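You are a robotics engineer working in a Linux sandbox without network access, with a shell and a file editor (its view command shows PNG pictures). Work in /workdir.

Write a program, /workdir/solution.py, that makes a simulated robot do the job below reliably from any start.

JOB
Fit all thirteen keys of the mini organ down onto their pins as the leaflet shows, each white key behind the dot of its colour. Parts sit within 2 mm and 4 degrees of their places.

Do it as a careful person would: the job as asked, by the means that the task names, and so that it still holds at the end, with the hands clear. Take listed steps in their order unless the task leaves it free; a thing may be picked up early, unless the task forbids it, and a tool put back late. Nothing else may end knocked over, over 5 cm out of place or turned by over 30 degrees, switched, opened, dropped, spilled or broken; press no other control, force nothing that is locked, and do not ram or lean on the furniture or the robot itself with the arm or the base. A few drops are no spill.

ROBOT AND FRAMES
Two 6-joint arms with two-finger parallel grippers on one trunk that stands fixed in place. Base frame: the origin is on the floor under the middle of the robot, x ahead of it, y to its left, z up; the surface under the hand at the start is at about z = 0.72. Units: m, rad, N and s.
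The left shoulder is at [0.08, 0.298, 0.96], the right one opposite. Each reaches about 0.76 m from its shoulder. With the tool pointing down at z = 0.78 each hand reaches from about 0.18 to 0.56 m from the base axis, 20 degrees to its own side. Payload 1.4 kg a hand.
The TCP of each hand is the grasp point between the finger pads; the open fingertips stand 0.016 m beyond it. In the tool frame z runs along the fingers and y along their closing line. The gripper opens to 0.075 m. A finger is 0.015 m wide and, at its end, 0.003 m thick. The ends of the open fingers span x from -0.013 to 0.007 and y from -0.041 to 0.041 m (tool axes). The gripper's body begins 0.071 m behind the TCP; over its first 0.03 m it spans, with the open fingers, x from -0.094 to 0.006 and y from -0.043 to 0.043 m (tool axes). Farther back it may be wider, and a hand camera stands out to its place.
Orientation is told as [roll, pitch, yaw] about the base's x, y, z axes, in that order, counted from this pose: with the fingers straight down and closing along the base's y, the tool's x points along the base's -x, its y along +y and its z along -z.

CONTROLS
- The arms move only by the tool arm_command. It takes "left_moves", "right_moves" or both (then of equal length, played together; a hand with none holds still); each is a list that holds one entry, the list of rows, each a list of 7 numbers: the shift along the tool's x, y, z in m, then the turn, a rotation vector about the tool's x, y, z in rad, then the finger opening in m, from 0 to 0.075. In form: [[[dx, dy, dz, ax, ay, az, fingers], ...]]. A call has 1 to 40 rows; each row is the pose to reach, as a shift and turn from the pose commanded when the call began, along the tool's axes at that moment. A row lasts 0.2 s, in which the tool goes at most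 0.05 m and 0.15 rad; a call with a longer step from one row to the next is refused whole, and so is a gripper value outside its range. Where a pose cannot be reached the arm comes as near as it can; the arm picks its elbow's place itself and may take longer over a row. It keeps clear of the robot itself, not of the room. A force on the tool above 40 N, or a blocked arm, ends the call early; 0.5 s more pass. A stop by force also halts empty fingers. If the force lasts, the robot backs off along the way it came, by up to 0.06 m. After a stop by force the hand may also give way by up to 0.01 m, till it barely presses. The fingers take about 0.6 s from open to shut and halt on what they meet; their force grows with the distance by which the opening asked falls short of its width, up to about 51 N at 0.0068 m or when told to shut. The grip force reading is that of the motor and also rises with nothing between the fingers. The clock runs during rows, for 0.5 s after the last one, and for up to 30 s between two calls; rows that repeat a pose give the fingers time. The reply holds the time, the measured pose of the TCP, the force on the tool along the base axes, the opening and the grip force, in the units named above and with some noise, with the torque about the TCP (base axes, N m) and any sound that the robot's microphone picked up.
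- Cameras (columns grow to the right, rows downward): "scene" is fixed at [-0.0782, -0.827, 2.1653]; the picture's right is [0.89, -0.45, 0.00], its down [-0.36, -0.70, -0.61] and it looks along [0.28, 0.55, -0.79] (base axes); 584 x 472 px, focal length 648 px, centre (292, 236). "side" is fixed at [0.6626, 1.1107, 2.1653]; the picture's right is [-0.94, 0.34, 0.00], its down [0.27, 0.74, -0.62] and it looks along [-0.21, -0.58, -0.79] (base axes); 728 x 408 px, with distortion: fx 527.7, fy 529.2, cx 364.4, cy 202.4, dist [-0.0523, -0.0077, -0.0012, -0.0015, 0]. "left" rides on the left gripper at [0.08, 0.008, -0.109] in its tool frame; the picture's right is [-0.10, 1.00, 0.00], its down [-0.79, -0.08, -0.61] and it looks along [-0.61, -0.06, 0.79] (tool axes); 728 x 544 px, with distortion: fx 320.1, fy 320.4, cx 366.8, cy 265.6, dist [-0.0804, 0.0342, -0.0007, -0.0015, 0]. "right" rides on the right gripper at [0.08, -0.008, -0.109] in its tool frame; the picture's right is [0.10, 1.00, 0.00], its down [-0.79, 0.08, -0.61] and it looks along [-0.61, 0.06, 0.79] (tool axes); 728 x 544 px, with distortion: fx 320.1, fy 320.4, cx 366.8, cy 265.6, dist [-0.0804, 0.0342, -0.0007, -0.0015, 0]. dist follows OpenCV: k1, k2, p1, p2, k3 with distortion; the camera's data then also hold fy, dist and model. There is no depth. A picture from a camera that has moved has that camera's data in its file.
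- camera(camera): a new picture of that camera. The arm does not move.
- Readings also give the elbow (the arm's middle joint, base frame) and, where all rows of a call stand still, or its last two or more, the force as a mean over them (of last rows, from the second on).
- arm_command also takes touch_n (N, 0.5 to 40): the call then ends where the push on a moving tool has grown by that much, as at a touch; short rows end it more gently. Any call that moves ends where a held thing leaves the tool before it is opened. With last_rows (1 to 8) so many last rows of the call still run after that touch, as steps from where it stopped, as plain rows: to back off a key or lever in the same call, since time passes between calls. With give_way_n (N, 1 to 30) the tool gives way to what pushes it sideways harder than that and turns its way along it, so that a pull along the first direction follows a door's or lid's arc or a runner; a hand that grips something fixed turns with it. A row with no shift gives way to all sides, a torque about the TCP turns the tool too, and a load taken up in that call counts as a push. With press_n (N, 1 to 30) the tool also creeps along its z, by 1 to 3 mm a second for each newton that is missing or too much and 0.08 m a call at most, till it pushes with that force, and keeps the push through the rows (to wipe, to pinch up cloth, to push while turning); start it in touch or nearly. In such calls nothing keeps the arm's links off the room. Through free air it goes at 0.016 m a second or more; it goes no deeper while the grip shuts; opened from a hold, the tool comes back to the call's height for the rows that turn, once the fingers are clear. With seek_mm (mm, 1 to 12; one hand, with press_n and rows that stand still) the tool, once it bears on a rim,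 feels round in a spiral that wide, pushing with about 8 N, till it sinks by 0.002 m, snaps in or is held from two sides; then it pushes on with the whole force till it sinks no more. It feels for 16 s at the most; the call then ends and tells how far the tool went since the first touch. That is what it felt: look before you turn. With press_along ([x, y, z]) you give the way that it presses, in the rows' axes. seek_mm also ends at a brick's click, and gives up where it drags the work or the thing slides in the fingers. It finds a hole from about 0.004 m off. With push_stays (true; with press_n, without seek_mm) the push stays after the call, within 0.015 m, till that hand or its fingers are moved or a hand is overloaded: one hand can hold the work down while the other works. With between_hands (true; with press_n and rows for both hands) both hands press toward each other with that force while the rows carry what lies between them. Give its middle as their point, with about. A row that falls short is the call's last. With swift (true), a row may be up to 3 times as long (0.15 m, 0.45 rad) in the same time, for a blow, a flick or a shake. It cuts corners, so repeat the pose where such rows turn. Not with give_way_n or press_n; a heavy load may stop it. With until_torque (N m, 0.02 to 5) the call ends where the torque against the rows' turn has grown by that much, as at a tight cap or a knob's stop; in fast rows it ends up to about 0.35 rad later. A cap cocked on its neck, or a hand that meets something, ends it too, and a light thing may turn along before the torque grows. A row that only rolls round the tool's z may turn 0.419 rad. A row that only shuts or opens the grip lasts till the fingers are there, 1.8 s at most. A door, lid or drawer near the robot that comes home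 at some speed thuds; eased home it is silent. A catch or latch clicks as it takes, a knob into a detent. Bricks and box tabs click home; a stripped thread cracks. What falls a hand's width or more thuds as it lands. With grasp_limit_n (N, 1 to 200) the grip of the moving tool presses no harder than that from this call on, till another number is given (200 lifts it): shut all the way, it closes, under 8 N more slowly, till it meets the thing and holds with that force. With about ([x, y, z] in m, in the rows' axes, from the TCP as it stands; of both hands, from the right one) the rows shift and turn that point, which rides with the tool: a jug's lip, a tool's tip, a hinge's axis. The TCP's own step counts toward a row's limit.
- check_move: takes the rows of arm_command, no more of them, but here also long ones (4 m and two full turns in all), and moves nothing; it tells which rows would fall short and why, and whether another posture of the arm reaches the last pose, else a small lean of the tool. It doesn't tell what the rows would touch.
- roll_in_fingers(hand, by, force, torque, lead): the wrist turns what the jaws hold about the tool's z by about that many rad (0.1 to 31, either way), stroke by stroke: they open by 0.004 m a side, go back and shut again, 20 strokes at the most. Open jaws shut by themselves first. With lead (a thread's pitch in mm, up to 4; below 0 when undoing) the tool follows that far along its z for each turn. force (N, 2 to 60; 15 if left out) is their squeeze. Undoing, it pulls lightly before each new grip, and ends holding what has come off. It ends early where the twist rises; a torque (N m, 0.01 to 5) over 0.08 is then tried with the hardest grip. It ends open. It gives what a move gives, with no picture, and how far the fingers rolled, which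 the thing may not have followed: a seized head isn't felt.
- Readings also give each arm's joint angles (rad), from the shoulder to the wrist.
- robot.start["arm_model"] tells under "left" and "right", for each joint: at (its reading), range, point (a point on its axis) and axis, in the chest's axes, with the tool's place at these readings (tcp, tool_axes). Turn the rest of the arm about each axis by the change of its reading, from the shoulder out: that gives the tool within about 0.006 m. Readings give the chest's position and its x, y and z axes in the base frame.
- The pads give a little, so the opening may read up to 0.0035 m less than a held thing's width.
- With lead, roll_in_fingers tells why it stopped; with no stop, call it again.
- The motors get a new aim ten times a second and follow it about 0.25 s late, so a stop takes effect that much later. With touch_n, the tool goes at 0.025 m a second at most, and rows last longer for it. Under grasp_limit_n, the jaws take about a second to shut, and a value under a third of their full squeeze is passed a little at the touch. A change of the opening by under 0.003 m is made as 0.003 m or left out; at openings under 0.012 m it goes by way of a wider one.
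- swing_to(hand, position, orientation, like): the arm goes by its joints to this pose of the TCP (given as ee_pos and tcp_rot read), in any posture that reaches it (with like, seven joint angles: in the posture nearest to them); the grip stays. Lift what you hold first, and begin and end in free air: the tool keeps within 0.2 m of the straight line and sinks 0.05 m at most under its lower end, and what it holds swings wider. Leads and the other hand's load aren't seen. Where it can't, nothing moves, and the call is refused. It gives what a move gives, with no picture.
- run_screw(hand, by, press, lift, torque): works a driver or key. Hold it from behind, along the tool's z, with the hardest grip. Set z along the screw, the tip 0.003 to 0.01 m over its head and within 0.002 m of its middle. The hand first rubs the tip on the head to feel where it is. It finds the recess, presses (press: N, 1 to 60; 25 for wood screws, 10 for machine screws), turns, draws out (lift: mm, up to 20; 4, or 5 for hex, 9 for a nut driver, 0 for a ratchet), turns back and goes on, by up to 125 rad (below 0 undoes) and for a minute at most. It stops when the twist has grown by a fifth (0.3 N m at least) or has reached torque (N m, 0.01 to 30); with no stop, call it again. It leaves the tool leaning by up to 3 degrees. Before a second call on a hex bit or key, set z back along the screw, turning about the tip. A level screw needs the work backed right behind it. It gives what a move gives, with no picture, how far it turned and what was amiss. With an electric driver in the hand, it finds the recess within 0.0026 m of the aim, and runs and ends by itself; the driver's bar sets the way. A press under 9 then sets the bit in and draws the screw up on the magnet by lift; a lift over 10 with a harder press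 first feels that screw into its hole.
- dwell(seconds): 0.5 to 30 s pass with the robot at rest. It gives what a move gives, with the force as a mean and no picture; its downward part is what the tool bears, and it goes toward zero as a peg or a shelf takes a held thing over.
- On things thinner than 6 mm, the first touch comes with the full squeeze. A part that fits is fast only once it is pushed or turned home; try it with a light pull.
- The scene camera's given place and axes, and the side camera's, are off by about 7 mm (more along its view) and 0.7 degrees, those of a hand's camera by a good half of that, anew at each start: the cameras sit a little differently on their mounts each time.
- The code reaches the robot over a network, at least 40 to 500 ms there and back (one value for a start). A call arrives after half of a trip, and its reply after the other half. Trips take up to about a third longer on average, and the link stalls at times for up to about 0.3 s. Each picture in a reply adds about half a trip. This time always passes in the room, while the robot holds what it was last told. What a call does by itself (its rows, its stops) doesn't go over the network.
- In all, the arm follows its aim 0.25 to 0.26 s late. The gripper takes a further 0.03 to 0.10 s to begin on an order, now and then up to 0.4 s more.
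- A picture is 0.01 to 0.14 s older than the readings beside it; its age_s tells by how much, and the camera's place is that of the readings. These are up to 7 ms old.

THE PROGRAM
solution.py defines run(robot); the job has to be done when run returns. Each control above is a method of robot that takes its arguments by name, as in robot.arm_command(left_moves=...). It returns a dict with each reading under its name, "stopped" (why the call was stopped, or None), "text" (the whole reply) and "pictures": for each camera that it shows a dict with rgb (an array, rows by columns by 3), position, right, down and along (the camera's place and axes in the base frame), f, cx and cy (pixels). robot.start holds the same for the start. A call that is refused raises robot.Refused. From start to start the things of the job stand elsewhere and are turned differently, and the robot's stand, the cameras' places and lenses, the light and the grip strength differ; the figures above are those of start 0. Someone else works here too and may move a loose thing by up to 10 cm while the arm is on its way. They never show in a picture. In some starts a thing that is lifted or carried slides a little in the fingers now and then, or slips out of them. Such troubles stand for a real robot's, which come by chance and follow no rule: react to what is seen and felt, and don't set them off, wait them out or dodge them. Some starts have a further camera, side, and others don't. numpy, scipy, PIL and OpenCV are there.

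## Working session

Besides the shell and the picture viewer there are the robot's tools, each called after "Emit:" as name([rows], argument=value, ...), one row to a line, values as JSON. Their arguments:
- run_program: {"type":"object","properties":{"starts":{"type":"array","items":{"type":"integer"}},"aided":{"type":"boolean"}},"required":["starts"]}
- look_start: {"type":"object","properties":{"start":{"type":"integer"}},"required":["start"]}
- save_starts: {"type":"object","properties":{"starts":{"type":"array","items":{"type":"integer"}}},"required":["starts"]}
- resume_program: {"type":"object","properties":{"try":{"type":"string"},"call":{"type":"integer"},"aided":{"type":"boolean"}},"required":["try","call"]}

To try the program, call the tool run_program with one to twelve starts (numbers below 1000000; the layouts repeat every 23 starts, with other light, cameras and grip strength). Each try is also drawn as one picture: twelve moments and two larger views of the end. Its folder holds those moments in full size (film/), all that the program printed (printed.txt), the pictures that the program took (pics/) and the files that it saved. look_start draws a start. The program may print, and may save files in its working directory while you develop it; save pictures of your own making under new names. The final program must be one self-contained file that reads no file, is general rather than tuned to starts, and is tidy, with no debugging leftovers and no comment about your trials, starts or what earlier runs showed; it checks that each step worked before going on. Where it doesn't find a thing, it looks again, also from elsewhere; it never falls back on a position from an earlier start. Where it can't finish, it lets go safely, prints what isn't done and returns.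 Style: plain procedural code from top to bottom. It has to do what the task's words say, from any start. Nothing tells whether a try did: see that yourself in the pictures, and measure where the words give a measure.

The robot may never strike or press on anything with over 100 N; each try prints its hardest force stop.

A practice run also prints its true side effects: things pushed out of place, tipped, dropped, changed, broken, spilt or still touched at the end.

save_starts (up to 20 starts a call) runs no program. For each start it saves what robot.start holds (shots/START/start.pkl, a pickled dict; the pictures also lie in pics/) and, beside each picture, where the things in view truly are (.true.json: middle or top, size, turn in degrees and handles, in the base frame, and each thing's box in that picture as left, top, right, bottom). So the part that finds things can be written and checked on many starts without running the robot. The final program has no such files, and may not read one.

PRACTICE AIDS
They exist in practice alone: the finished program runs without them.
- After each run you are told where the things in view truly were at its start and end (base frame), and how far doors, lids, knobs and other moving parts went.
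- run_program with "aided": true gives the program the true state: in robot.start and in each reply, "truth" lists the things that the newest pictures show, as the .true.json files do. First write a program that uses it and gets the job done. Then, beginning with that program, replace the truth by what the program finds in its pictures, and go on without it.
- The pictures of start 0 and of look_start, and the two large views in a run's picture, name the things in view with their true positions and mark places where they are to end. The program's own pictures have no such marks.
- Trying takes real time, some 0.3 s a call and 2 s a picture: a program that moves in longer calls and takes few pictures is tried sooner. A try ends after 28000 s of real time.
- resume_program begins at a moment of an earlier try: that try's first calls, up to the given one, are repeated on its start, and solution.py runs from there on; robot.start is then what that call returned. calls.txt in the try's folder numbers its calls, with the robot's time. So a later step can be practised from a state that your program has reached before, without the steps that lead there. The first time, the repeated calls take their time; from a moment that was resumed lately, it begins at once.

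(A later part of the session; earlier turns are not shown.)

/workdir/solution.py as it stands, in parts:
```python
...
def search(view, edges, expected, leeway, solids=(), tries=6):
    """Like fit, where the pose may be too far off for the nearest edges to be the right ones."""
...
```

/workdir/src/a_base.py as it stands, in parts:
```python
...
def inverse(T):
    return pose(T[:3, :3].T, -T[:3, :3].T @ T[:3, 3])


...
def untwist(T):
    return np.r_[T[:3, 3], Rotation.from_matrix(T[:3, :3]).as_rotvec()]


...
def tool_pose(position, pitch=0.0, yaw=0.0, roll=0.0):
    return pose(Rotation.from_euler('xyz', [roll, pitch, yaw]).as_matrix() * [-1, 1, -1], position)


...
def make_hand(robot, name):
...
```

```bash
cd /workdir && cat src/e_survey.py src/f_plan.py
```

```text
# ---------------------------------------------------------------- finding the keys

LYING = spread(4, 4, 1.5, 0.5, 0.4, 5)
CELL = 3 * MM
# From log red, green and blue to redness, yellowness and brightness.
SHADES = np.array([[1, 0, 1 / 3], [-1, 1, 1 / 3], [0, -1, 1 / 3]])
WHITE_KEYS = [white_key(index) for index in range(len(DOTS))]
SHARP_KEY = sharp_key()
# Places to look at, ahead of and beside the frame's middle, and how far off the fingers stay.
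SURVEY_LOOKS = [(-0.17, 0.07, 0.11), (0.05, 0.24, 0.17), (-0.15, 0.25, 0.16)]
FURTHER_LOOKS = [(-0.17, 0.01, 0.10), (-0.17, 0.15, 0.11), (-0.05, 0.2, 0.12), (-0.13, 0.35, 0.13), (0.05, 0.35, 0.13),
                 (0.14, 0.2, 0.15), (-0.24, 0.25, 0.13), (-0.24, 0.08, 0.13)]
NEARBY_LOOKS = [(0.03, 0.0, 0.19), (0.03, 0.07, 0.12), (0.03, -0.07, 0.12), (0.11, 0.0, 0.13), (-0.05, 0.0, 0.13)]


def solids_but(scene, thing):
    """The boxes that make up the frame and the keys, leaving one of them out."""
    return [(other['pose'], corners) for other in [scene['frame'], *scene['keys']]
            if other is not thing and other['pose'] is not None for corners in other['boxes']]


def loose(keys):
    return [key for key in keys if not key['seated']]


def turned_round(T):
    return T @ pose(turn([0, 0, np.pi]), [0, 0, 0])


def spine(key, T, count=15):
    """Points along the middle of a key; T may be many poses."""
    along = np.linspace(-0.5, 0.5, count)[:, None] * key['length']
    return T[..., None, :2, 3] + along * T[..., None, :2, 0]


def distances(these, those):
    """From each of these points to the nearest of those."""
    return np.linalg.norm(these[..., None, :] - those, axis=-1).min(-1)


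def colour_at(view, T, places):
    """Median colour at places on a thing, given in mm; not a number where the picture shows none of them."""
    points = mapped(inverse(view['pose']) @ T, np.array(places) * MM)
    points = points[in_picture(view, points)]
    if len(points) < len(places) / 3:
        return np.full(3, np.nan)
    return np.median(sample(view['image'], project(view, points)[None])[0], axis=0) + 1


def dot_misfits(view, T):
    """How far the dot of the white key at this pose is from each of the eight colours."""
    dot = colour_at(view, T, ring([-51.4, 0, 21], 5.6, ANY, 12)[:, :3] / MM)
    white = colour_at(view, T, [(x, y, 21) for x in (-63, -40) for y in (-7, 7)])
    colours = np.array([colour for _, colour in DOTS]) / 245
    # Overexposure brightens a dot against its key, and blur makes it paler.
    looks = [pale + (1 - pale) * np.minimum(gain * colours, 256 / white)
             for gain in (1, 1.15, 1.3, 1.5)[:4 if white.max() > 230 else 2] for pale in (0, 0.1, 0.2, 0.3)]
    return np.linalg.norm(looks - dot / white, axis=2).min(0)


def looks_black(view, T):
    """Whether the top of a sharp at this pose is dark, and greyer than the desk around it."""
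    top = np.log([colour_at(view, T, [(x + d, 0, 32.2) for d in (-4, 0, 4)]) for x in (-28, -12, 4, 20, 35)])
    top = top[~np.isnan(top[:, 0])] - np.log(colour_at(view, T, ring([0, 0, 0], 62, ANY, 40)[:, :3] / MM))
    return len(top) >= 3 and 0.03 < np.sort(top @ GREY)[1] < 0.65 and top.mean(1).max() < 0.85


def open_desk(view, frame, yaws):
    """Poses on the desk around the frame that the camera is near to and has in its picture."""
    x, y = frame['pose'][:2, 3]
    poses = desk_poses(np.arange(x - 0.38, x + 0.3, 4 * MM), np.arange(y - 0.5, y + 0.5, 4 * MM), [0.0])
    points = mapped(inverse(view['pose']), poses[:, :3, 3] + [0, 0, 0.02])
    keep = (np.linalg.norm(points, axis=1) < 0.45) & in_picture(view, points)
    keep &= np.abs(mapped(inverse(frame['pose']), poses[:, :3, 3])).max(1) > 0.105
    return (poses[keep, None] @ desk_poses([0.0], [0.0], yaws) @ shift(z=-DESK)).reshape(-1, 4, 4)


def note_sighting(keys, key, view, T, quality):
    """Take this as where the key lies, unless a better sighting speaks against it."""
    score = 1 + quality - np.linalg.norm(T[:3, 3] - view['pose'][:3, 3])
    rivals = [other for other in loose(keys) if other['pose'] is not None
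              and distances(spine(key, T), spine(other, other['pose'], 40)).min() < 9 * MM]
    if key['sharp']:
        spare = [other for other in rivals if other['sharp']] or [other for other in loose(keys) if other['sharp']]
        key = min(spare, key=lambda other: other['score'])
    if all(score > other['score'] for other in rivals + [key]):
        for other in rivals:
            other.update(pose=None, score=0.0)
        key.update(pose=T, score=score)


def note_white_key(view, T, keys):
    """Tell by its dot and its outline which white key lies at this pose."""
    misfits, sightings = dot_misfits(view, T), []
    for key in loose(keys[:len(DOTS)]):
        if misfits[key['index']] < min(0.3, misfits.min() + 0.15):
            result = search(view, key['edges'], levelled(T), LYING / [2, 2, 1, 1, 1, 2], tries=1)
            if result['support'] > 0.7 and result['count'] > 55:
                sightings.append((result['support'] - misfits[key['index']], key, result['pose']))
    if sightings:
        quality, key, T = max(sightings, key=lambda sighting: sighting[0])
        note_sighting(keys, key, view, T, quality)


def spot_white_keys(view, frame, keys):
    edges = WHITE_KEYS[1]['edges']
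    head, to_head = edges[edges[:, 0] < -19 * MM], shift(-45 * MM)
    poses = open_desk(view, frame, np.arange(0, 360, 12) * DEG)
    for T in peaks(poses, rate(view, placed_edges(head[::3], inverse(to_head)), poses, 3.5 * MM), 0.015, 24):
        result = search(view, head, T @ inverse(to_head), LYING, tries=1)
        if result['support'] > 0.6:
            note_white_key(view, result['pose'], keys)


def fit_sharp(view, T, leeway, solids, tries):
    """A sharp's fit, whichever way round suits the picture better."""
    first = search(view, SHARP_KEY['edges'], T, leeway, solids, tries)
    second = fit(view, SHARP_KEY['edges'], turned_round(first['pose']), leeway, solids)
    third = fit(view, SHARP_KEY['edges'], turned_round(second['pose']), leeway, solids)
    return max(first, second, third, key=lambda result: result['count'] * result['support'])


def spot_sharps(view, frame, keys):
    poses = open_desk(view, frame, np.arange(0, 180, 8) * DEG)
    for T in peaks(poses, rate(view, SHARP_KEY['edges'][::3], poses, 3 * MM), 0.012, 30):
        result = fit_sharp(view, T, LYING * [2, 1, 1, 1, 1, 1], (), tries=1)
        if result['support'] > 0.5 and result['count'] > 45 and looks_black(view, result['pose']):
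            note_sighting(keys, SHARP_KEY, view, result['pose'], result['support'])


def note_bare_desk(view, scene):
    """Vote for the cells of the desk that show in its own colour, and against the others."""
    points = mapped(inverse(view['pose']), scene['cells'].reshape(-1, 3))
    seen = in_picture(view, points) & (np.linalg.norm(points, axis=1) < 0.45)
    pixels = project(view, points).reshape(*scene['votes'].shape, 2)
    shades = np.log(sample(cv2.GaussianBlur(view['image'], (0, 0), 1.2), pixels).reshape(-1, 3) + 4) @ SHADES
    x, y, _ = mapped(inverse(scene['frame']['pose']), scene['cells'].reshape(-1, 3)).T
    mostly_desk = seen & (np.abs(x + 0.06) < 0.18) & (np.abs(y) < 0.32) & (np.maximum(np.abs(x), np.abs(y)) > 0.12)
    if mostly_desk.sum() > 1000:
        shades -= np.median(shades[mostly_desk], axis=0)
        bare = np.all((shades > [-0.11, -0.2, -1.0]) & (shades < [0.2, 0.3, 0.6]), axis=1)
        scene['votes'] += (seen * np.where(bare, 1, -0.6)).reshape(scene['votes'].shape)


def look_for_keys(scene, place, distance):
    """Look down at a place on the desk with the nearer hand, and note the loose keys that show."""
    hand = min(scene['hands'], key=lambda hand: np.linalg.norm(hand['pivots'][0][:2] - place) + 0.06 * hand['parked'])
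    goal = viewpoint(hand, [*place, DESK], distance, pitch=0.15)
    if goal is None:
        return
    travel(hand, goal, height=0.1, opening=0.0)
    view, frame, keys = look(hand), scene['frame'], scene['keys']
    note_bare_desk(view, scene)
    if loose(keys[:len(DOTS)]):
        spot_white_keys(view, frame, keys)
    if loose(keys[len(DOTS):]):
        spot_sharps(view, frame, keys)
    log('survey', hand['name'], place, ' '.join('%s%.2f' % (key['name'][:3], key['score']) for key in keys if key['pose'] is not None and not key['seated']))


def around_frame(scene, looks):
    middle = scene['frame']['pose'][:2, 3]
    return [(middle + [x, side * y], distance) for side in (-1, 1) for x, y, distance in looks]


def survey(scene):
    """Find the keys, and map the desk around them."""
    x, y = scene['frame']['pose'][:2, 3]
    xs, ys = np.arange(x - 0.3, x + 0.2, CELL), np.arange(y - 0.45, y + 0.45, CELL)
    scene['cells'] = desk_poses(xs, ys, [0.0])[:, :3, 3].reshape(len(xs), len(ys), 3)
    scene['votes'] = np.zeros((len(xs), len(ys)))
    for place, distance in around_frame(scene, SURVEY_LOOKS):
        look_for_keys(scene, place, distance)
    for place, distance in around_frame(scene, FURTHER_LOOKS[:4]):
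        if any(key['pose'] is None for key in scene['keys']):
            look_for_keys(scene, place, distance)
    # The floor can pass for desk, so nothing nearer than the nearest key counts as desk.
    front = min([x - 0.1] + [spine(key, key['pose'])[:, 0].min() for key in scene['keys'] if key['pose'] is not None])
    scene['votes'][xs < front - 0.01] = -np.inf


def lose_sight(key, place):
    key.update(pose=None, score=0.0, last_place=place[:2])


def find_key(scene, key):
    """Look until the key shows: first around where it was last, then all over the desk."""
    for other in scene['keys']:
        other['score'] *= 0.9
    looks = around_frame(scene, SURVEY_LOOKS + FURTHER_LOOKS)
    if key['last_place'] is not None:
        looks = [(key['last_place'] + [x, y], distance) for x, y, distance in NEARBY_LOOKS] + looks
    for place, distance in looks:
        look_for_keys(scene, place, distance)
        if key['pose'] is not None:
            return
    raise Trouble(f'the {key["name"]} is nowhere to be seen')


# ---------------------------------------------------------------- choosing a hand, a grip and a place

PAD_WIDTH = 14 * MM
# A hand gains reach by leaning and, beyond some lean, by taking the key nearer to its end. A stretch
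# is the lean that the same reach would call for without that.
STRETCHES = np.arange(0, 0.86, 0.05)
END_GRIP_FROM = 0.32
END_GRIP_GAIN = 0.15
EASY_STRETCH = 0.52


def sides_at(key, x):
    """Where the right and the left side of a key are, at this place along it."""
    return next(corners[:, 1] for corners in key['boxes'] if x <= corners[1, 0])


def grip_for(key, stretch, backwards=False):
    """Pose of the fingertips, in the key's frame, that holds it by the top of its sides."""
    near_end = stretch > END_GRIP_FROM
    x = -key['grips'][int(near_end)] if backwards else key['grips'][int(near_end)]
    place = [x, sides_at(key, x).mean(), key['height'] - key['grip_depth']]
    return tool_pose(place, END_GRIP_GAIN * near_end - stretch, np.pi * backwards)


def least_stretch(hand, key, poses, backwards=False):
    """The least stretch with which the hand can hold the key at, and over, all these poses."""
    for stretch in STRETCHES:
        grip = grip_for(key, stretch, backwards)
        if all(reachable(hand, shift(z=height) @ T @ grip) for T in poses for height in (0, 0.05)):
            return stretch
    return np.inf


def rough_stretch(hand, poses, backwards=False):
    """An estimate of that stretch for each of many poses."""
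    arm = poses[..., :2, 3] - hand['pivots'][0][:2]
    distance = np.linalg.norm(arm, axis=-1)
    facing = (poses[..., :2, 0] * arm).sum(-1) / distance * (-1 if backwards else 1)
    stretch = np.maximum(distance - 0.465, 0) / (0.22 * np.maximum(facing, 0.01))
    return np.where((facing > -0.25) & (distance > 0.17) & (stretch < STRETCHES[-1]), stretch, np.inf)


def mark_vacated(scene, key):
    near = distances(scene['cells'][..., :2], spine(key, key['pose'])) < 22 * MM
    scene['votes'][near & np.isfinite(scene['votes'])] = 2


def free_spots(scene, key):
    """Poses on bare desk at which the key can be laid, and how awkward it would be to go on from each."""
    cells, frame = scene['cells'], scene['frame']
    free = scene['votes'] > 0
    for place, corners in solids_but(scene, key) + [(frame['pose'], box(-110, 110, -112, 112, 0))]:
        inside = mapped(inverse(place), cells)[..., :2]
        free &= ~np.all((inside > corners[0, :2] - CELL / 2) & (inside < corners[1, :2] + CELL / 2), axis=2)
    room = cv2.distanceTransform(np.pad(free, 1).astype(np.uint8), cv2.DIST_L2, 5)[1:-1, 1:-1] * CELL
    spots = desk_poses(cells[::3, 0, 0], cells[0, ::3, 1], np.arange(0, 360, 12) * DEG)
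    index = np.clip(((spine(key, spots, 12) - cells[0, 0, :2]) / CELL).round().astype(int), 0, np.array(room.shape) - 1)
    room = room[index[..., 0], index[..., 1]].min(1)
    spots, room = spots[room > 21 * MM], room[room > 21 * MM]
    seat = frame['pose'] @ key['seat']
    onward = np.min([np.maximum(rough_stretch(hand, spots), rough_stretch(hand, seat)) for hand in scene['hands']], axis=0)
    way = np.linalg.norm(spots[:, :3, 3] - key['pose'][:3, 3], axis=1)
    return spots, np.minimum(onward, 2) + 12 * np.maximum(36 * MM - room, 0) + 0.3 * way


def plan_move(scene, key):
    """The hand and the grip for a key, and a spot to lay it at first if it had better not go straight to its seat."""
    hands, seat = scene['hands'], scene['frame']['pose'] @ key['seat']
    mark_vacated(scene, key)
    stretches = [least_stretch(hand, key, [key['pose'], seat]) for hand in hands]
    if min(stretches) > EASY_STRETCH:
        spots, onward = free_spots(scene, key)
        ways = [(hand, backwards) for hand in hands for backwards in (False, True)]
        costs = np.array([onward + 0.4 * np.maximum(rough_stretch(hand, spots, back), rough_stretch(hand, key['pose'], back))
                          for hand, back in ways])
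        for way, spot in np.transpose(np.unravel_index(np.argsort(costs, axis=None)[:40], costs.shape)):
            if costs[way, spot] >= min(stretches) + 0.2:
                break
            hand, backwards = ways[way]
            there = least_stretch(hand, key, [key['pose'], spots[spot]], backwards)
            on = min(least_stretch(other, key, [spots[spot], seat]) for other in hands)
            if max(there, on) < min(stretches) - 0.12:
                return hand, grip_for(key, there, backwards), spots[spot]
    if np.isinf(min(stretches)):
        raise Trouble(f'no hand can take the {key["name"]} to its seat')
    return hands[np.argmin(stretches)], grip_for(key, min(stretches)), None
```

```bash
cd /workdir && cat src/g_work.py src/z_run.py devhook.py dv.py
```

```text
# ---------------------------------------------------------------- handling keys

CARRY_HEIGHT = 0.085
AIM = -0.6 * MM


def settle(hand, goal, tolerance, step=3 * MM, tries=5):
    """Repeat a move until the readings show that the arm is there."""
    for _ in range(tries):
        move(hand, goal, step=step)
        if np.all(np.abs(tip_pose(hand)[:3, 3] - goal[:3, 3]) < tolerance):
            return


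def width_held(key, grip):
    return np.ptp(sides_at(key, grip[0, 3]))


def is_holding(hand):
    return hand['key'] is not None and hand['gap'] > 6 * MM


def resight(scene, hand, key, leeway):
    """Make sure that the key still lies where it was seen, and measure its pose from here."""
    view, solids = look(hand), solids_but(scene, key)
    if key['sharp']:
        result = fit_sharp(view, key['pose'], leeway, solids, tries=6)
        found = result['support'] > 0.45 and result['count'] > 28 and looks_black(view, result['pose'])
    else:
        result = search(view, key['edges'], key['pose'], leeway, solids)
        misfits = dot_misfits(view, result['pose'])
        found = result['support'] > 0.6 and result['count'] > 28 and not misfits[key['index']] > misfits.min() + 0.12
    log('resight', key['name'], found, '%.2f %d' % (result['support'], result['count']), mmdeg(inverse(key['pose']) @ result['pose']))
    if not found:
        lose_sight(key, key['pose'][:3, 3])
        raise Trouble(f'the {key["name"]} is not where it was')
    turned = key['pose'][:3, 0] @ result['pose'][:3, 0] < 0
    key['pose'] = result['pose']
    if turned:
        raise Trouble(f'the {key["name"]} lies the other way round')


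def watch_held(hand, view):
    """Measure how the key sits in the fingers."""
    key, tip = hand['key'], view['pose'] @ hand['tip']
    expected = tip @ inverse(hand['grip'])
    result = search(view, key['edges'], expected, spread(2, 0.4, 1.2, 0.3, 1.5, 0.3), tries=2)
    log('held', '%.2f %d' % (result['support'], result['count']), mmdeg(inverse(expected) @ result['pose']))
    key['pose'] = result['pose']
    hand['grip'] = inverse(result['pose']) @ tip


def watch_frame(scene, view):
    """Measure where the frame is as this camera sees it, along with the keys that are in it."""
    frame, seated = scene['frame'], [key for key in scene['keys'] if key['seated']]
    edges = np.vstack([frame['edges']] + [placed_edges(key['edges'], key['seat']) for key in seated])
    result = search(view, edges, frame['pose'], spread(2, 2.5, 1.5, 0.3, 0.3, 0.4), solids_but(scene, frame), tries=2)
    log('frame', '%.2f %d' % (result['support'], result['count']), mmdeg(inverse(frame['pose']) @ result['pose']))
    frame['pose'] = result['pose']
    for key in seated:
        key['pose'] = frame['pose'] @ key['seat']


def pick(scene, hand, key, grip):
    width = width_held(key, grip)
    travel(hand, shift(z=0.05) @ key['pose'] @ grip, opening=width + (10 if key['sharp'] else 14) * MM)
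    resight(scene, hand, key, spread(5, 5, 2, 0.4, 0.4, 4))
    move(hand, shift(z=key['grip_depth'] + 10 * MM) @ key['pose'] @ grip, step=0.01)
    resight(scene, hand, key, spread(2, 2, 1, 0.2, 0.2, 1.5))
    settle(hand, shift(z=key['grip_depth'] + 3 * MM) @ key['pose'] @ grip, np.array([2.5, 1.5, 2.5]) * MM)
    settle(hand, key['pose'] @ grip, np.array([2.5, 2, 0.8]) * MM)
    taken = inverse(key['pose']) @ tip_pose(hand)
    log('at grip', mmdeg(taken @ inverse(grip)))
    set_fingers(hand, 0.0)
    log('shut', rd(hand))
    if not -3.5 * MM < hand['gap'] - width < 2 * MM:
        set_fingers(hand, width + 12 * MM)
        lose_sight(key, key['pose'][:3, 3])
        raise Trouble(f'the fingers missed the {key["name"]}')
    hand['key'], hand['grip'] = key, shift(taken[0, 3] - grip[0, 3], 0, taken[2, 3] - grip[2, 3]) @ grip
    raise_to(hand, CARRY_HEIGHT)


def let_go(hand, room):
    key, hand['key'] = hand['key'], None
    key['pose'] = tip_pose(hand) @ inverse(hand['grip'])
    set_fingers(hand, hand['gap'] + room)


def lay_down(hand, spot):
    key = hand['key']
    travel(hand, shift(z=0.04) @ spot @ hand['grip'], CARRY_HEIGHT)
    watch_held(hand, look(hand))
    move(hand, shift(z=8 * MM) @ spot @ hand['grip'], step=8 * MM)
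    move(hand, shift(z=-4 * MM) @ spot @ hand['grip'], step=2 * MM, touching=True)
    let_go(hand, 11 * MM)
    log('laid', mmdeg(inverse(spot) @ key['pose']))
    key['pose'] = levelled(key['pose'])
    raise_to(hand, 0.06)


def lower_onto_pins(scene, hand):
    """Lower the held key by small steps, steering by the camera, until both pins are well inside it."""
    key, frame = hand['key'], scene['frame']
    travel(hand, frame['pose'] @ shift(z=40 * MM) @ key['seat'] @ hand['grip'], CARRY_HEIGHT)
    asked, blocked = 40 * MM, 0
    for _ in range(30):
        view = look(hand)
        watch_held(hand, view)
        watch_frame(scene, view)
        offset = inverse(frame['pose'] @ key['seat']) @ key['pose']
        holes = mapped(offset, key['pins']) - key['pins']
        height, aside = holes[:, 2].mean(), np.abs(holes[:, :2] - [AIM, 0]).max()
        log('    key at', mmdeg(offset), 'asked %.1f' % (asked * 1e3), rd(hand))
        if holes[:, 2].max() < 10 * MM:
            return
        blocked = blocked + 1 if height > asked + 3 * MM and asked < 24 * MM else 0
        if blocked > 3 or height > 30 * MM or (height > 22.5 * MM and aside > 1.3 * MM):
            heights = [max(height, 26 * MM), 26 * MM]
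        else:
            heights = [height + 0.5 * MM, max(height - 6.5 * MM, 6 * MM)]
        asked = heights[-1]
        goals = [frame['pose'] @ shift(AIM, 0, z) @ key['seat'] @ hand['grip'] for z in heights]
        move(hand, *goals, step=(4 if height > 30 * MM else 1.7) * MM, touching=asked < 24 * MM)
    raise Trouble(f'the {key["name"]} does not go onto its pins')


def press_home(scene, hand, key):
    """Press on the key with the shut fingers; where they come to rest tells whether it is down."""
    frame = scene['frame']
    x = hand['grip'][0, 3]
    touch = key['seat'] @ tool_pose([x, sides_at(key, x).mean(), key['height']], min(tool_angles(hand['grip'])[1], -0.1))
    move(hand, within_reach(hand, shift(z=18 * MM) @ frame['pose'] @ touch), step=6 * MM)
    set_fingers(hand, 0.0)
    settle(hand, shift(z=7 * MM) @ frame['pose'] @ touch, np.array([3, 2, 3]) * MM, tries=3)
    for push in (6 * MM, 12 * MM, 20 * MM):
        move(hand, shift(z=-push) @ frame['pose'] @ touch, step=2 * MM, touching=True)
        key['pose'] = frame['pose'] @ key['seat']
        view = look(hand)
        watch_frame(scene, view)
        rest = (inverse(frame['pose']) @ tip_pose(hand))[:3, 3] - touch[:3, 3]
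        log('pressed', rest * 1e3, rd(hand))
        if rest[2] < 1.5 * MM:
            break
    raise_to(hand, 0.075)
    if not -2.5 * MM < rest[2] < 1.5 * MM:
        raise Trouble(f'the {key["name"]} is not down on its pins')
    key['seated'] = True


def fit_key(scene, key):
    """Bring one key to its seat, going back as far as it takes whenever a step fails."""
    for _ in range(6):
        if key['pose'] is None:
            find_key(scene, key)
        hand, grip, spot = plan_move(scene, key)
        log('=====', key['name'], hand['name'], tool_angles(grip), grip[0, 3], None if spot is None else (spot[:2, 3], yaw_of(spot) / DEG))
        try:
            pick(scene, hand, key, grip)
            if spot is not None:
                lay_down(hand, spot)
                continue
            lower_onto_pins(scene, hand)
            let_go(hand, 6.5 * MM)
            press_home(scene, hand, key)
            return
        except Trouble as trouble:
            log('TROUBLE', trouble)
            if key['pose'] is not None and 'way round' not in str(trouble):
                for _ in range(2):
                    look(hand)
                    raise_to(hand, 0.12)
                raise


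def make_scene(robot):
    left, right = make_hand(robot, 'left'), make_hand(robot, 'right')
    left['partner'], right['partner'] = right, left
    keys = [white_key(index) for index in range(len(DOTS))] + [sharp_key() for _ in SHARP_PLACES]
    return dict(hands=[left, right], frame=key_frame(), keys=keys)


def prepare(scene):
    for hand in scene['hands']:
        calibrate(hand, scene['frame'])
    survey(scene)


def fit_all(scene):
    keys = scene['keys']
    for key in loose(keys[:len(DOTS)]):
        fit_key(scene, key)
    for place in SHARP_PLACES[5 - len(loose(keys)):]:
        key = max(loose(keys[len(DOTS):]), key=lambda key: -np.inf if key['pose'] is None else key['pose'][1, 3])
        key['seat'] = shift(8.5 * MM, place * MM, FELT_TOP * MM)
        fit_key(scene, key)


def run(robot):
    scene = make_scene(robot)
    try:
        prepare(scene)
        fit_all(scene)
    except Trouble as trouble:
        print('Not done:', trouble)
    for hand in scene['hands']:
        park(hand)


# ======== development hooks
import pickle,sys,time,traceback,glob,json,os
np.set_printoptions(precision=2,suppress=True,linewidth=200)
LOG=open('log.txt','w',buffering=1);DEV=dict(n=0,t0=time.time(),truth=None,calls=0,scene=None)
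def log(*a): print('[%d]'%DEV['calls'],*a,file=LOG)
def mmdeg(T): return untwist(T)/[MM,MM,MM,DEG,DEG,DEG]
def strip(scene):
    ks=scene['keys'];ix=lambda k:None if k is None else [i for i,x in enumerate(ks) if x is k][0]
    return dict(hands=[{**{k:a for k,a in h.items() if k not in('robot','partner')},'key':ix(h['key'])} for h in scene['hands']],frame=scene['frame']['pose'],
        keys=[{k:a for k,a in t.items() if k in('pose','seat','score','last_place','seated')} for t in ks])
_look=look
def look(hand):
    v=_look(hand)
    pickle.dump(dict(name=hand['name'],scene=strip(DEV['scene']),truth=DEV['truth']),open('v%04d.pkl'%DEV['calls'],'wb'))
    return v
class Spy:
    def __init__(s,r): s.r=r;s.start=r.start;s.Refused=r.Refused
    def camera(s,camera):
        o=s.r.camera(camera=camera);DEV['truth']=o.get('truth');DEV['calls']+=1;return o
    def __getattr__(s,k):
        def f(**kw):
            DEV['calls']+=1;o=getattr(s.r,k)(**kw);DEV['last']=o
            if 'sound' in o['text'] or 'hear' in o['text'] or 'click' in o['text'] or 'thud' in o['text']: log('TEXT',[l for l in o['text'].split('\n') if 'sound' in l or 'hear' in l or 'click' in l or 'thud' in l])
            if o.get('stopped'): log('STOP',o['stopped'])
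            return o
        return f
def rd(h):
    L=DEV['last'];n=h['name'];return 'F %s gap %.1f'%(L[n+'_contact_force'],h['gap']*1e3)
_make_scene=make_scene
def make_scene(robot):
    DEV['scene']=_make_scene(robot);return DEV['scene']
_ns=note_sight
def note_sight(hand,frame,sights,view,result):
    log('cal',hand['name'],'%.2f %d'%(result['support'],result['count']),mmdeg(inverse(frame['pose'])@result['pose']));_ns(hand,frame,sights,view,result)
_fit_key=fit_key
def fit_key(scene,key):
    h=[h for h in scene['hands'] if not h['parked']] or scene['hands']
    if 'CHECKPOINTS' in globals(): send(h[0],[[0.0]*6+[float(h[0]['opening'])]])
    pickle.dump({**strip(scene),'cells':scene['cells'],'votes':scene['votes']},open('state%04d.pkl'%DEV['calls'],'wb'));log('STATE',key['name'],'%.0fs'%(time.time()-DEV['t0']))
    _fit_key(scene,key)
def restore(robot,d,n):
    st=pickle.load(open('/workdir/runs/%s/state%04d.pkl'%(d,n),'rb'));DEV['calls']=n
    keys=[white_key(i) for i in range(8)]+[sharp_key() for _ in range(5)]
    for k,x in zip(keys,st['keys']): k.update({a:b for a,b in x.items() if a!='seat' or k['sharp']})
    hs=st['hands'];hs[0]['partner']=hs[1];hs[1]['partner']=hs[0]
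    for h in hs: h['robot']=robot;note_reading(h,robot.start)
    frame=key_frame();frame['pose']=st['frame']
    DEV['scene']=dict(hands=hs,frame=frame,keys=keys,cells=st['cells'],votes=st['votes']);return DEV['scene']
_run=run
def run(robot):
    global make_scene,prepare
    robot=Spy(robot)
    if 'RESUME' in globals():
        make_scene=lambda r:restore(r,*RESUME);prepare=lambda s:None
    try: _run(robot)
    except Exception: log(traceback.format_exc());raise
    log('END',sum(k['seated'] for k in DEV['scene']['keys']),'seated','%.0fs'%(time.time()-DEV['t0']))
# offline helpers: loads the source parts into this namespace
import glob,pickle,json,sys
for f in sorted(glob.glob('/workdir/src/[a-z]_*.py')): exec(compile(open(f).read(),f,'exec'))
np.set_printoptions(precision=2,suppress=True,linewidth=200)
class FakeRobot:
    def __init__(s,st): s.start=st
def old_view(hand,f):
    d=pickle.load(open(f,'rb'));p=d['r']['pictures'][hand['name']];note_reading(hand,d['last'])
    hand['reading']=given_camera_pose(p)@inverse(hand['mount']);hand['q']=solve_joints(hand,hand['reading'],hand['q'],-.1)[0]
    return make_view(hand,p)
def show(view,items=(),scale=2,gamma=0.6,mask=False):
    im=cv2.resize((255*(np.clip(view['image'][...,::-1],0,255)/255.)**gamma).astype(np.uint8),None,fx=scale,fy=scale,interpolation=cv2.INTER_CUBIC)
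    if mask:
        m=cv2.resize(view['clear'],None,fx=scale,fy=scale);cv2.drawContours(im,cv2.findContours(m,cv2.RETR_LIST,1)[0],-1,(0,255,0),1)
    for it in items:
        E,T=it[:2];ok=visible(view,E,T,it[2] if len(it)>2 else ())
        for p in project(view,mapped(inverse(view['pose'])@T,E[ok,:3])): cv2.circle(im,tuple(int(round(((a+.5)*scale-.5)*16)) for a in p),14,(255,255,0),-1,cv2.LINE_AA,4)
    return cv2.rotate(im,cv2.ROTATE_180)
def grid(ims,out='/workdir/v/a.png',cols=2):
    ims=list(ims)
    while len(ims)%cols: ims.append(np.zeros_like(ims[0]))
    cv2.imwrite(out,np.vstack([np.hstack(ims[i:i+cols]) for i in range(0,len(ims),cols)]))
def all_truth(s):
    th={}
    for f in glob.glob(f'/workdir/shots/{s%23}/pics/000_*.true.json'):
        for t in json.load(open(f))['things']:
            if 'size' in t: th[(t['name'],tuple(t['centre']))]=t
    return list(th.values())
def tpose(t): return on_desk(t['centre'][0],t['centre'][1],np.radians(t['yaw']+90))
def mmdeg(T): return untwist(T)/[MM,MM,MM,DEG,DEG,DEG]
def load_old(run,n):
    d=pickle.load(open(f'/workdir/runs/{run}/v{n:03d}.pkl','rb'))
    h=d['hand'];K=d['view']['lens'];rgb=cv2.imdecode(d['rgb'],1)
    v=make_view(h,dict(rgb=rgb,f=K[0,0],fy=K[1,1],cx=K[0,2]+.5,cy=K[1,2]+.5,dist=d['view']['distortion']))
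    return v,h,[{**key_frame(),'pose':d['things'][0]['pose']}],d
def log(*a): pass
def rd(h): return ''
def rundir(run): return glob.glob(f'/workdir/runs/{run:03d}_*')[0] if isinstance(run,int) else '/workdir/runs/'+run
def load(run,n):
    """view, hand, scene at camera call n"""
    D=rundir(run);d=pickle.load(open(f'{D}/v{n:04d}.pkl','rb'));st=d['scene']
    keys=[white_key(i) for i in range(8)]+[sharp_key() for _ in range(5)]
    for k,x in zip(keys,st['keys']): k.update(x)
    for h in st['hands']: h['key']=None if h['key'] is None else keys[h['key']]
    h=[h for h in st['hands'] if h['name']==d['name']][0];f=picfile(D,n)
    p=json.load(open(f+'.json'));p['rgb']=cv2.imread(f+'.png')[...,::-1]
    return make_view(h,p),h,dict(hands=st['hands'],keys=keys,frame={**key_frame(),'pose':st['frame']},truth=d['truth'])
def views(run): return sorted(int(f[-8:-4]) for f in glob.glob(rundir(run)+'/v[0-9]*.pkl'))
def picfile(D,n):
    V=sorted(int(f[-8:-4]) for f in glob.glob(D+'/v[0-9]*.pkl'));P=sorted((f[:-4] for f in glob.glob(D+'/pics/*.png') if '/000_' not in f),key=lambda f:int(f.split('/')[-1].split('_')[0]))
    return P[len(P)-len(V)+V.index(n)]
```

```bash
cd /workdir && cat src/a_base.py > solution.py && cat >> solution.py <<'EOF'

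import pickle
def log(*a): pass
def run(robot):
    L=open('log.txt','w',buffering=1)
    l,r=make_hand(robot,'left'),make_hand(robot,'right')
    o=robot.swing_to(hand='left',position=[0.27,0.38,0.97],orientation=[0,0,0])
    o=robot.swing_to(hand='right',position=[0.33,-0.25,0.85],orientation=[0,0,0])
    print(o['text'],file=L)
    org=inverse(tool_pose([0.33,-0.25,0.85]))
    for x,y,p,yw in [(0.25,-0.21,0,0),(0.21,-0.21,0,0),(0.21,-0.21,0.2,0),(0.21,-0.05,0,0)]:
        rows=[[*map(float,untwist(org@tool_pose([x,y,z],p,yw))),0.03] for z in np.arange(0.82,0.735,-0.01)]
        o=robot.check_move(right_moves=[rows])
        print(x,y,p,yw,o.keys(),o['text'],file=L)
EOF
```

```text
(no output)
```

Emit:
run_program(starts=[8])

```text
start 8: the program ran to its end; ended at 5 s after 6 calls; force stops 0; side effects: none; picture: runs/020_start8/film.png
truly, at the start (base frame, m): red-dot key middle [0.302, 0.312, 0.73], turned -104.0 degrees; orange-dot key middle [0.481, -0.107, 0.73], turned -81.0 degrees; yellow-dot key middle [0.504, 0.251, 0.73], turned -89.0 degrees; green-dot key middle [0.253, -0.209, 0.73], turned -92.0 degrees; blue-dot key middle [0.297, -0.123, 0.73], turned -92.0 degrees; purple-dot key middle [0.483, 0.31, 0.73], turned -99.0 degrees; pink-dot key middle [0.443, -0.183, 0.73], turned -84.0 degrees; black-dot key middle [0.246, 0.21, 0.73], turned -83.0 degrees; sharp key middle [0.235, 0.154, 0.736], turned -95.0 degrees; sharp key middle [0.243, 0.088, 0.736], turned -92.0 degrees; sharp key middle [0.21, 0.046, 0.736], turned -82.0 degrees; sharp key middle [0.228, 0.0, 0.736], turned -96.0 degrees; sharp key middle [0.211, -0.062, 0.736], turned -87.0 degrees; key frame middle [0.422, 0.05, 0.736], turned -90.0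 degrees; leaflet middle [0.689, -0.001, 0.853], turned -92.0 degrees; badge box middle [0.363, 0.455, 0.728], turned 7.0 degrees
truly, at the end (base frame, m): red-dot key middle [0.302, 0.312, 0.73], turned -104.0 degrees; orange-dot key middle [0.481, -0.107, 0.73], turned -81.0 degrees; yellow-dot key middle [0.504, 0.251, 0.73], turned -89.0 degrees; green-dot key middle [0.253, -0.209, 0.73], turned -92.0 degrees; blue-dot key middle [0.297, -0.123, 0.73], turned -92.0 degrees; purple-dot key middle [0.483, 0.31, 0.73], turned -99.0 degrees; pink-dot key middle [0.443, -0.183, 0.73], turned -84.0 degrees; black-dot key middle [0.246, 0.21, 0.73], turned -83.0 degrees; sharp key middle [0.235, 0.154, 0.736], turned -95.0 degrees; sharp key middle [0.243, 0.088, 0.736], turned -92.0 degrees; sharp key middle [0.21, 0.046, 0.736], turned -82.0 degrees; sharp key middle [0.228, 0.0, 0.736], turned -96.0 degrees; sharp key middle [0.211, -0.062, 0.736], turned -87.0 degrees; album tin middle [0.248, 0.455, 0.728], turned -6.0 degrees; badge box middle [0.363, 0.455, 0.728], turned 7.0 degrees; brown mailer right inner wall middle [0.323, 0.581, 0.721], turned to 0.0 degrees (shut 90.0, open 0.0)
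truly, parts that move: brown mailer right inner wall turns from 90 (shut) to 0 (open) degrees: 0 at the start, 0 to 0 on the way, 0 at the end
```

```bash
cd /workdir && cat runs/020_start8/log.txt | cut -c1-1200
```

```text
clock: 3.1
left_ee_pos: [0.2705, 0.3814, 0.9699]
left_tcp_rot: [0.009, 0.001, -0.002]
left_contact_force: [0.6, 0.0, -0.5]
left_ft_torque: [0.02, 0.0, -0.04]
left_finger_gap: 0.075
left_grip_force: 0.0
left_joint angles: [-0.304, -0.017, 0.0, 1.883, 1.276, 1.58, -0.305]
left_elbow: [0.0751, 0.3049, 1.224]
right_ee_pos: [0.3314, -0.2498, 0.8492]
right_tcp_rot: [0.004, 0.003, -0.002]
right_contact_force: [0.5, 0.4, 0.3]
right_ft_torque: [0.0, 0.0, -0.04]
right_finger_gap: 0.075
right_grip_force: 0.1
right_joint angles: [0.155, 0.305, 0.0, 2.012, 0.827, 1.567, 0.157]
right_elbow: [0.158, -0.2851, 1.212]
chest position: [-0.0002, 0.0001, 0.9598]
chest axes: [[1.0, 0.0, 0.0], [0.0, 1.0, 0.0], [0.0, 0.0, 1.0]]
0.25 -0.21 0 0 dict_keys(['stopped', 'text', 'right hand would fall short', 'pictures']) right hand would fall short: row 8, 9 (row 8: the arm would meet the robot's body; short by 0.005 m and 0.0 rad; no clear posture reaches the last pose from here; it does with the tool turned by [-0.192, 0.192, 0.0] rad about the base axes)
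0.21 -0.21 0 0 dict_keys(['stopped', 'text', 'right hand would fall short', 'pictures']) right hand would fall short: row 8, 9 (row 8: the arm would meet the robot's body; short by 0.005 m and 0.0 rad; no clear posture reaches the last pose from here; it does with the tool turned by [0.0, 0.262, 0.0] rad about the base axes)
0.21 -0.21 0.2 0 dict_keys(['stopped', 'text', 'every row is in reach', 'pictures']) every row is in reach
0.21 -0.05 0 0 dict_keys(['stopped', 'text', 'right hand would fall short', 'pictures']) right hand would fall short: row 8, 9 (row 8: the arm would meet the robot's body; short by 0.005 m and 0.0 rad; no clear posture reaches the last pose from here; it does with the tool turned by [0.0, 0.262, 0.0] rad about the base axes)
```

```bash
cd /workdir && cat src/a_base.py > solution.py && cat >> solution.py <<'EOF'

import pickle,re
def log(*a): pass
def run(robot):
    L=open('log.txt','w',buffering=1)
    o=robot.swing_to(hand='left',position=[0.27,0.38,0.97],orientation=[0,0,0])
    o=robot.swing_to(hand='right',position=[0.33,-0.25,0.87],orientation=[0,0,0])
    org=inverse(tool_pose([0.33,-0.25,0.87]))
    zs=np.arange(0.80,0.70,-0.0026)
    out=[]
    P=[(x,-0.2,p,0) for p in (0,0.1,0.2,-0.2) for x in (0.15,0.17,0.19,0.21,0.23,0.25,0.26,0.27,0.28,0.29,0.30,0.32)]
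    P+=[(x,-0.2,0,yw) for yw in (0.4,-0.4,0.8,-0.8,1.3) for x in (0.17,0.20,0.23,0.25,0.27)]
    P+=[(0.22,y,0,0) for y in (-0.45,-0.4,-0.35,-0.3,-0.1,0,0.05,0.1)]
    for x,y,p,yw in P:
        rows=[[*map(float,untwist(org@tool_pose([x,y,z],p,yw))),0.03] for z in zs]
        o=robot.check_move(right_moves=[rows])
        m=re.search(r'short: row (\d+).*?: (.*?);',o['text'])
        z=zs[int(m.group(1))-1] if m else np.nan
        out.append((x,y,p,yw,z))
        print(x,y,p,yw,'%.4f'%z,m.group(2) if m else o['text'][:40],file=L)
    pickle.dump(out,open('probe.pkl','wb'))
EOF
```

```text
(no output)
```

Emit:
run_program(starts=[8])

```text
start 8: the program ran to its end; ended at 45 s after 83 calls; force stops 0; side effects: none; picture: runs/021_start8/film.png
truly, at the start (base frame, m): red-dot key middle [0.302, 0.312, 0.73], turned -104.0 degrees; orange-dot key middle [0.481, -0.107, 0.73], turned -81.0 degrees; yellow-dot key middle [0.504, 0.251, 0.73], turned -89.0 degrees; green-dot key middle [0.253, -0.209, 0.73], turned -92.0 degrees; blue-dot key middle [0.297, -0.123, 0.73], turned -92.0 degrees; purple-dot key middle [0.483, 0.31, 0.73], turned -99.0 degrees; pink-dot key middle [0.443, -0.183, 0.73], turned -84.0 degrees; black-dot key middle [0.246, 0.21, 0.73], turned -83.0 degrees; sharp key middle [0.235, 0.154, 0.736], turned -95.0 degrees; sharp key middle [0.243, 0.088, 0.736], turned -92.0 degrees; sharp key middle [0.21, 0.046, 0.736], turned -82.0 degrees; sharp key middle [0.228, 0.0, 0.736], turned -96.0 degrees; sharp key middle [0.211, -0.062, 0.736], turned -87.0 degrees; key frame middle [0.422, 0.05, 0.736], turned -90.0 degrees; leaflet middle [0.689, -0.001, 0.853], turned -92.0 degrees; badge box middle [0.363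, 0.455, 0.728], turned 7.0 degrees
truly, at the end (base frame, m): red-dot key middle [0.302, 0.312, 0.73], turned -104.0 degrees; orange-dot key middle [0.481, -0.107, 0.73], turned -81.0 degrees; yellow-dot key middle [0.504, 0.251, 0.73], turned -89.0 degrees; green-dot key middle [0.253, -0.209, 0.73], turned -92.0 degrees; blue-dot key middle [0.297, -0.123, 0.73], turned -92.0 degrees; purple-dot key middle [0.483, 0.31, 0.73], turned -99.0 degrees; pink-dot key middle [0.443, -0.183, 0.73], turned -84.0 degrees; black-dot key middle [0.246, 0.21, 0.73], turned -83.0 degrees; sharp key middle [0.235, 0.154, 0.736], turned -95.0 degrees; sharp key middle [0.243, 0.088, 0.736], turned -92.0 degrees; sharp key middle [0.21, 0.046, 0.736], turned -82.0 degrees; sharp key middle [0.228, 0.0, 0.736], turned -96.0 degrees; sharp key middle [0.211, -0.062, 0.736], turned -87.0 degrees; album tin middle [0.248, 0.455, 0.728], turned -6.0 degrees; badge box middle [0.363, 0.455, 0.728], turned 7.0 degrees; brown mailer right inner wall middle [0.323, 0.581, 0.721], turned to 0.0 degrees (shut 90.0, open 0.0)
truly, parts that move: brown mailer right inner wall turns from 90 (shut) to 0 (open) degrees: 0 at the start, 0 to 0 on the way, 0 at the end
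```

```bash
cd /workdir && cat runs/021_start8/log.txt | sed -e "s/the arm would meet the robot's body/B/" -e 's/every row is in reach//' | paste - - - - | cut -c1-200
```

```text
0.15 -0.2 0 0 0.8000 B	0.17 -0.2 0 0 0.7974 B	0.19 -0.2 0 0 0.7584 B	0.21 -0.2 0 0 0.7480 B
0.23 -0.2 0 0 0.7480 B	0.25 -0.2 0 0 0.7480 B	0.26 -0.2 0 0 0.7376 B	0.27 -0.2 0 0 nan 
0.28 -0.2 0 0 nan 	0.29 -0.2 0 0 nan 	0.3 -0.2 0 0 nan 	0.32 -0.2 0 0 nan 
0.15 -0.2 0.1 0 0.8000 B	0.17 -0.2 0.1 0 0.7974 B	0.19 -0.2 0.1 0 0.7402 B	0.21 -0.2 0.1 0 0.7402 B
0.23 -0.2 0.1 0 0.7402 B	0.25 -0.2 0.1 0 0.7272 B	0.26 -0.2 0.1 0 nan 	0.27 -0.2 0.1 0 nan 
0.28 -0.2 0.1 0 nan 	0.29 -0.2 0.1 0 nan 	0.3 -0.2 0.1 0 nan 	0.32 -0.2 0.1 0 nan 
0.15 -0.2 0.2 0 0.8000 B	0.17 -0.2 0.2 0 0.7974 B	0.19 -0.2 0.2 0 0.7350 B	0.21 -0.2 0.2 0 0.7350 B
0.23 -0.2 0.2 0 0.7324 B	0.25 -0.2 0.2 0 nan 	0.26 -0.2 0.2 0 nan 	0.27 -0.2 0.2 0 nan 
0.28 -0.2 0.2 0 nan 	0.29 -0.2 0.2 0 nan 	0.3 -0.2 0.2 0 nan 	0.32 -0.2 0.2 0 nan 
0.15 -0.2 -0.2 0 0.8000 B	0.17 -0.2 -0.2 0 0.8000 B	0.19 -0.2 -0.2 0 0.8000 B	0.21 -0.2 -0.2 0 0.7818 B
0.23 -0.2 -0.2 0 0.7688 B	0.25 -0.2 -0.2 0 0.7688 B	0.26 -0.2 -0.2 0 0.7688 B	0.27 -0.2 -0.2 0 0.7688 B
0.28 -0.2 -0.2 0 0.7610 B	0.29 -0.2 -0.2 0 nan 	0.3 -0.2 -0.2 0 nan 	0.32 -0.2 -0.2 0 nan 
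0.17 -0.2 0 0.4 0.8000 B	0.2 -0.2 0 0.4 0.7506 B	0.23 -0.2 0 0.4 0.7480 B	0.25 -0.2 0 0.4 0.7402 B
0.27 -0.2 0 0.4 nan 	0.17 -0.2 0 -0.4 0.8000 B	0.2 -0.2 0 -0.4 0.7506 B	0.23 -0.2 0 -0.4 0.7480 B
0.25 -0.2 0 -0.4 0.7480 B	0.27 -0.2 0 -0.4 nan 	0.17 -0.2 0 0.8 0.8000 B	0.2 -0.2 0 0.8 0.8000 B
0.23 -0.2 0 0.8 0.7402 B	0.25 -0.2 0 0.8 nan 	0.27 -0.2 0 0.8 nan 	0.17 -0.2 0 -0.8 0.8000 B
0.2 -0.2 0 -0.8 0.8000 B	0.23 -0.2 0 -0.8 0.7480 B	0.25 -0.2 0 -0.8 nan 	0.27 -0.2 0 -0.8 nan 
0.17 -0.2 0 1.3 0.8000 B	0.2 -0.2 0 1.3 0.8000 B	0.23 -0.2 0 1.3 nan 	0.25 -0.2 0 1.3 nan 
0.27 -0.2 0 1.3 nan 	0.22 -0.45 0 0 nan 	0.22 -0.4 0 0 0.7506 B	0.22 -0.35 0 0 0.7506 B
0.22 -0.3 0 0 0.7480 B	0.22 -0.1 0 0 0.7506 B	0.22 0 0 0 0.7480 B	0.22 0.05 0 0 0.7480 B
0.22 0.1 0 0 0.7480 B			
```

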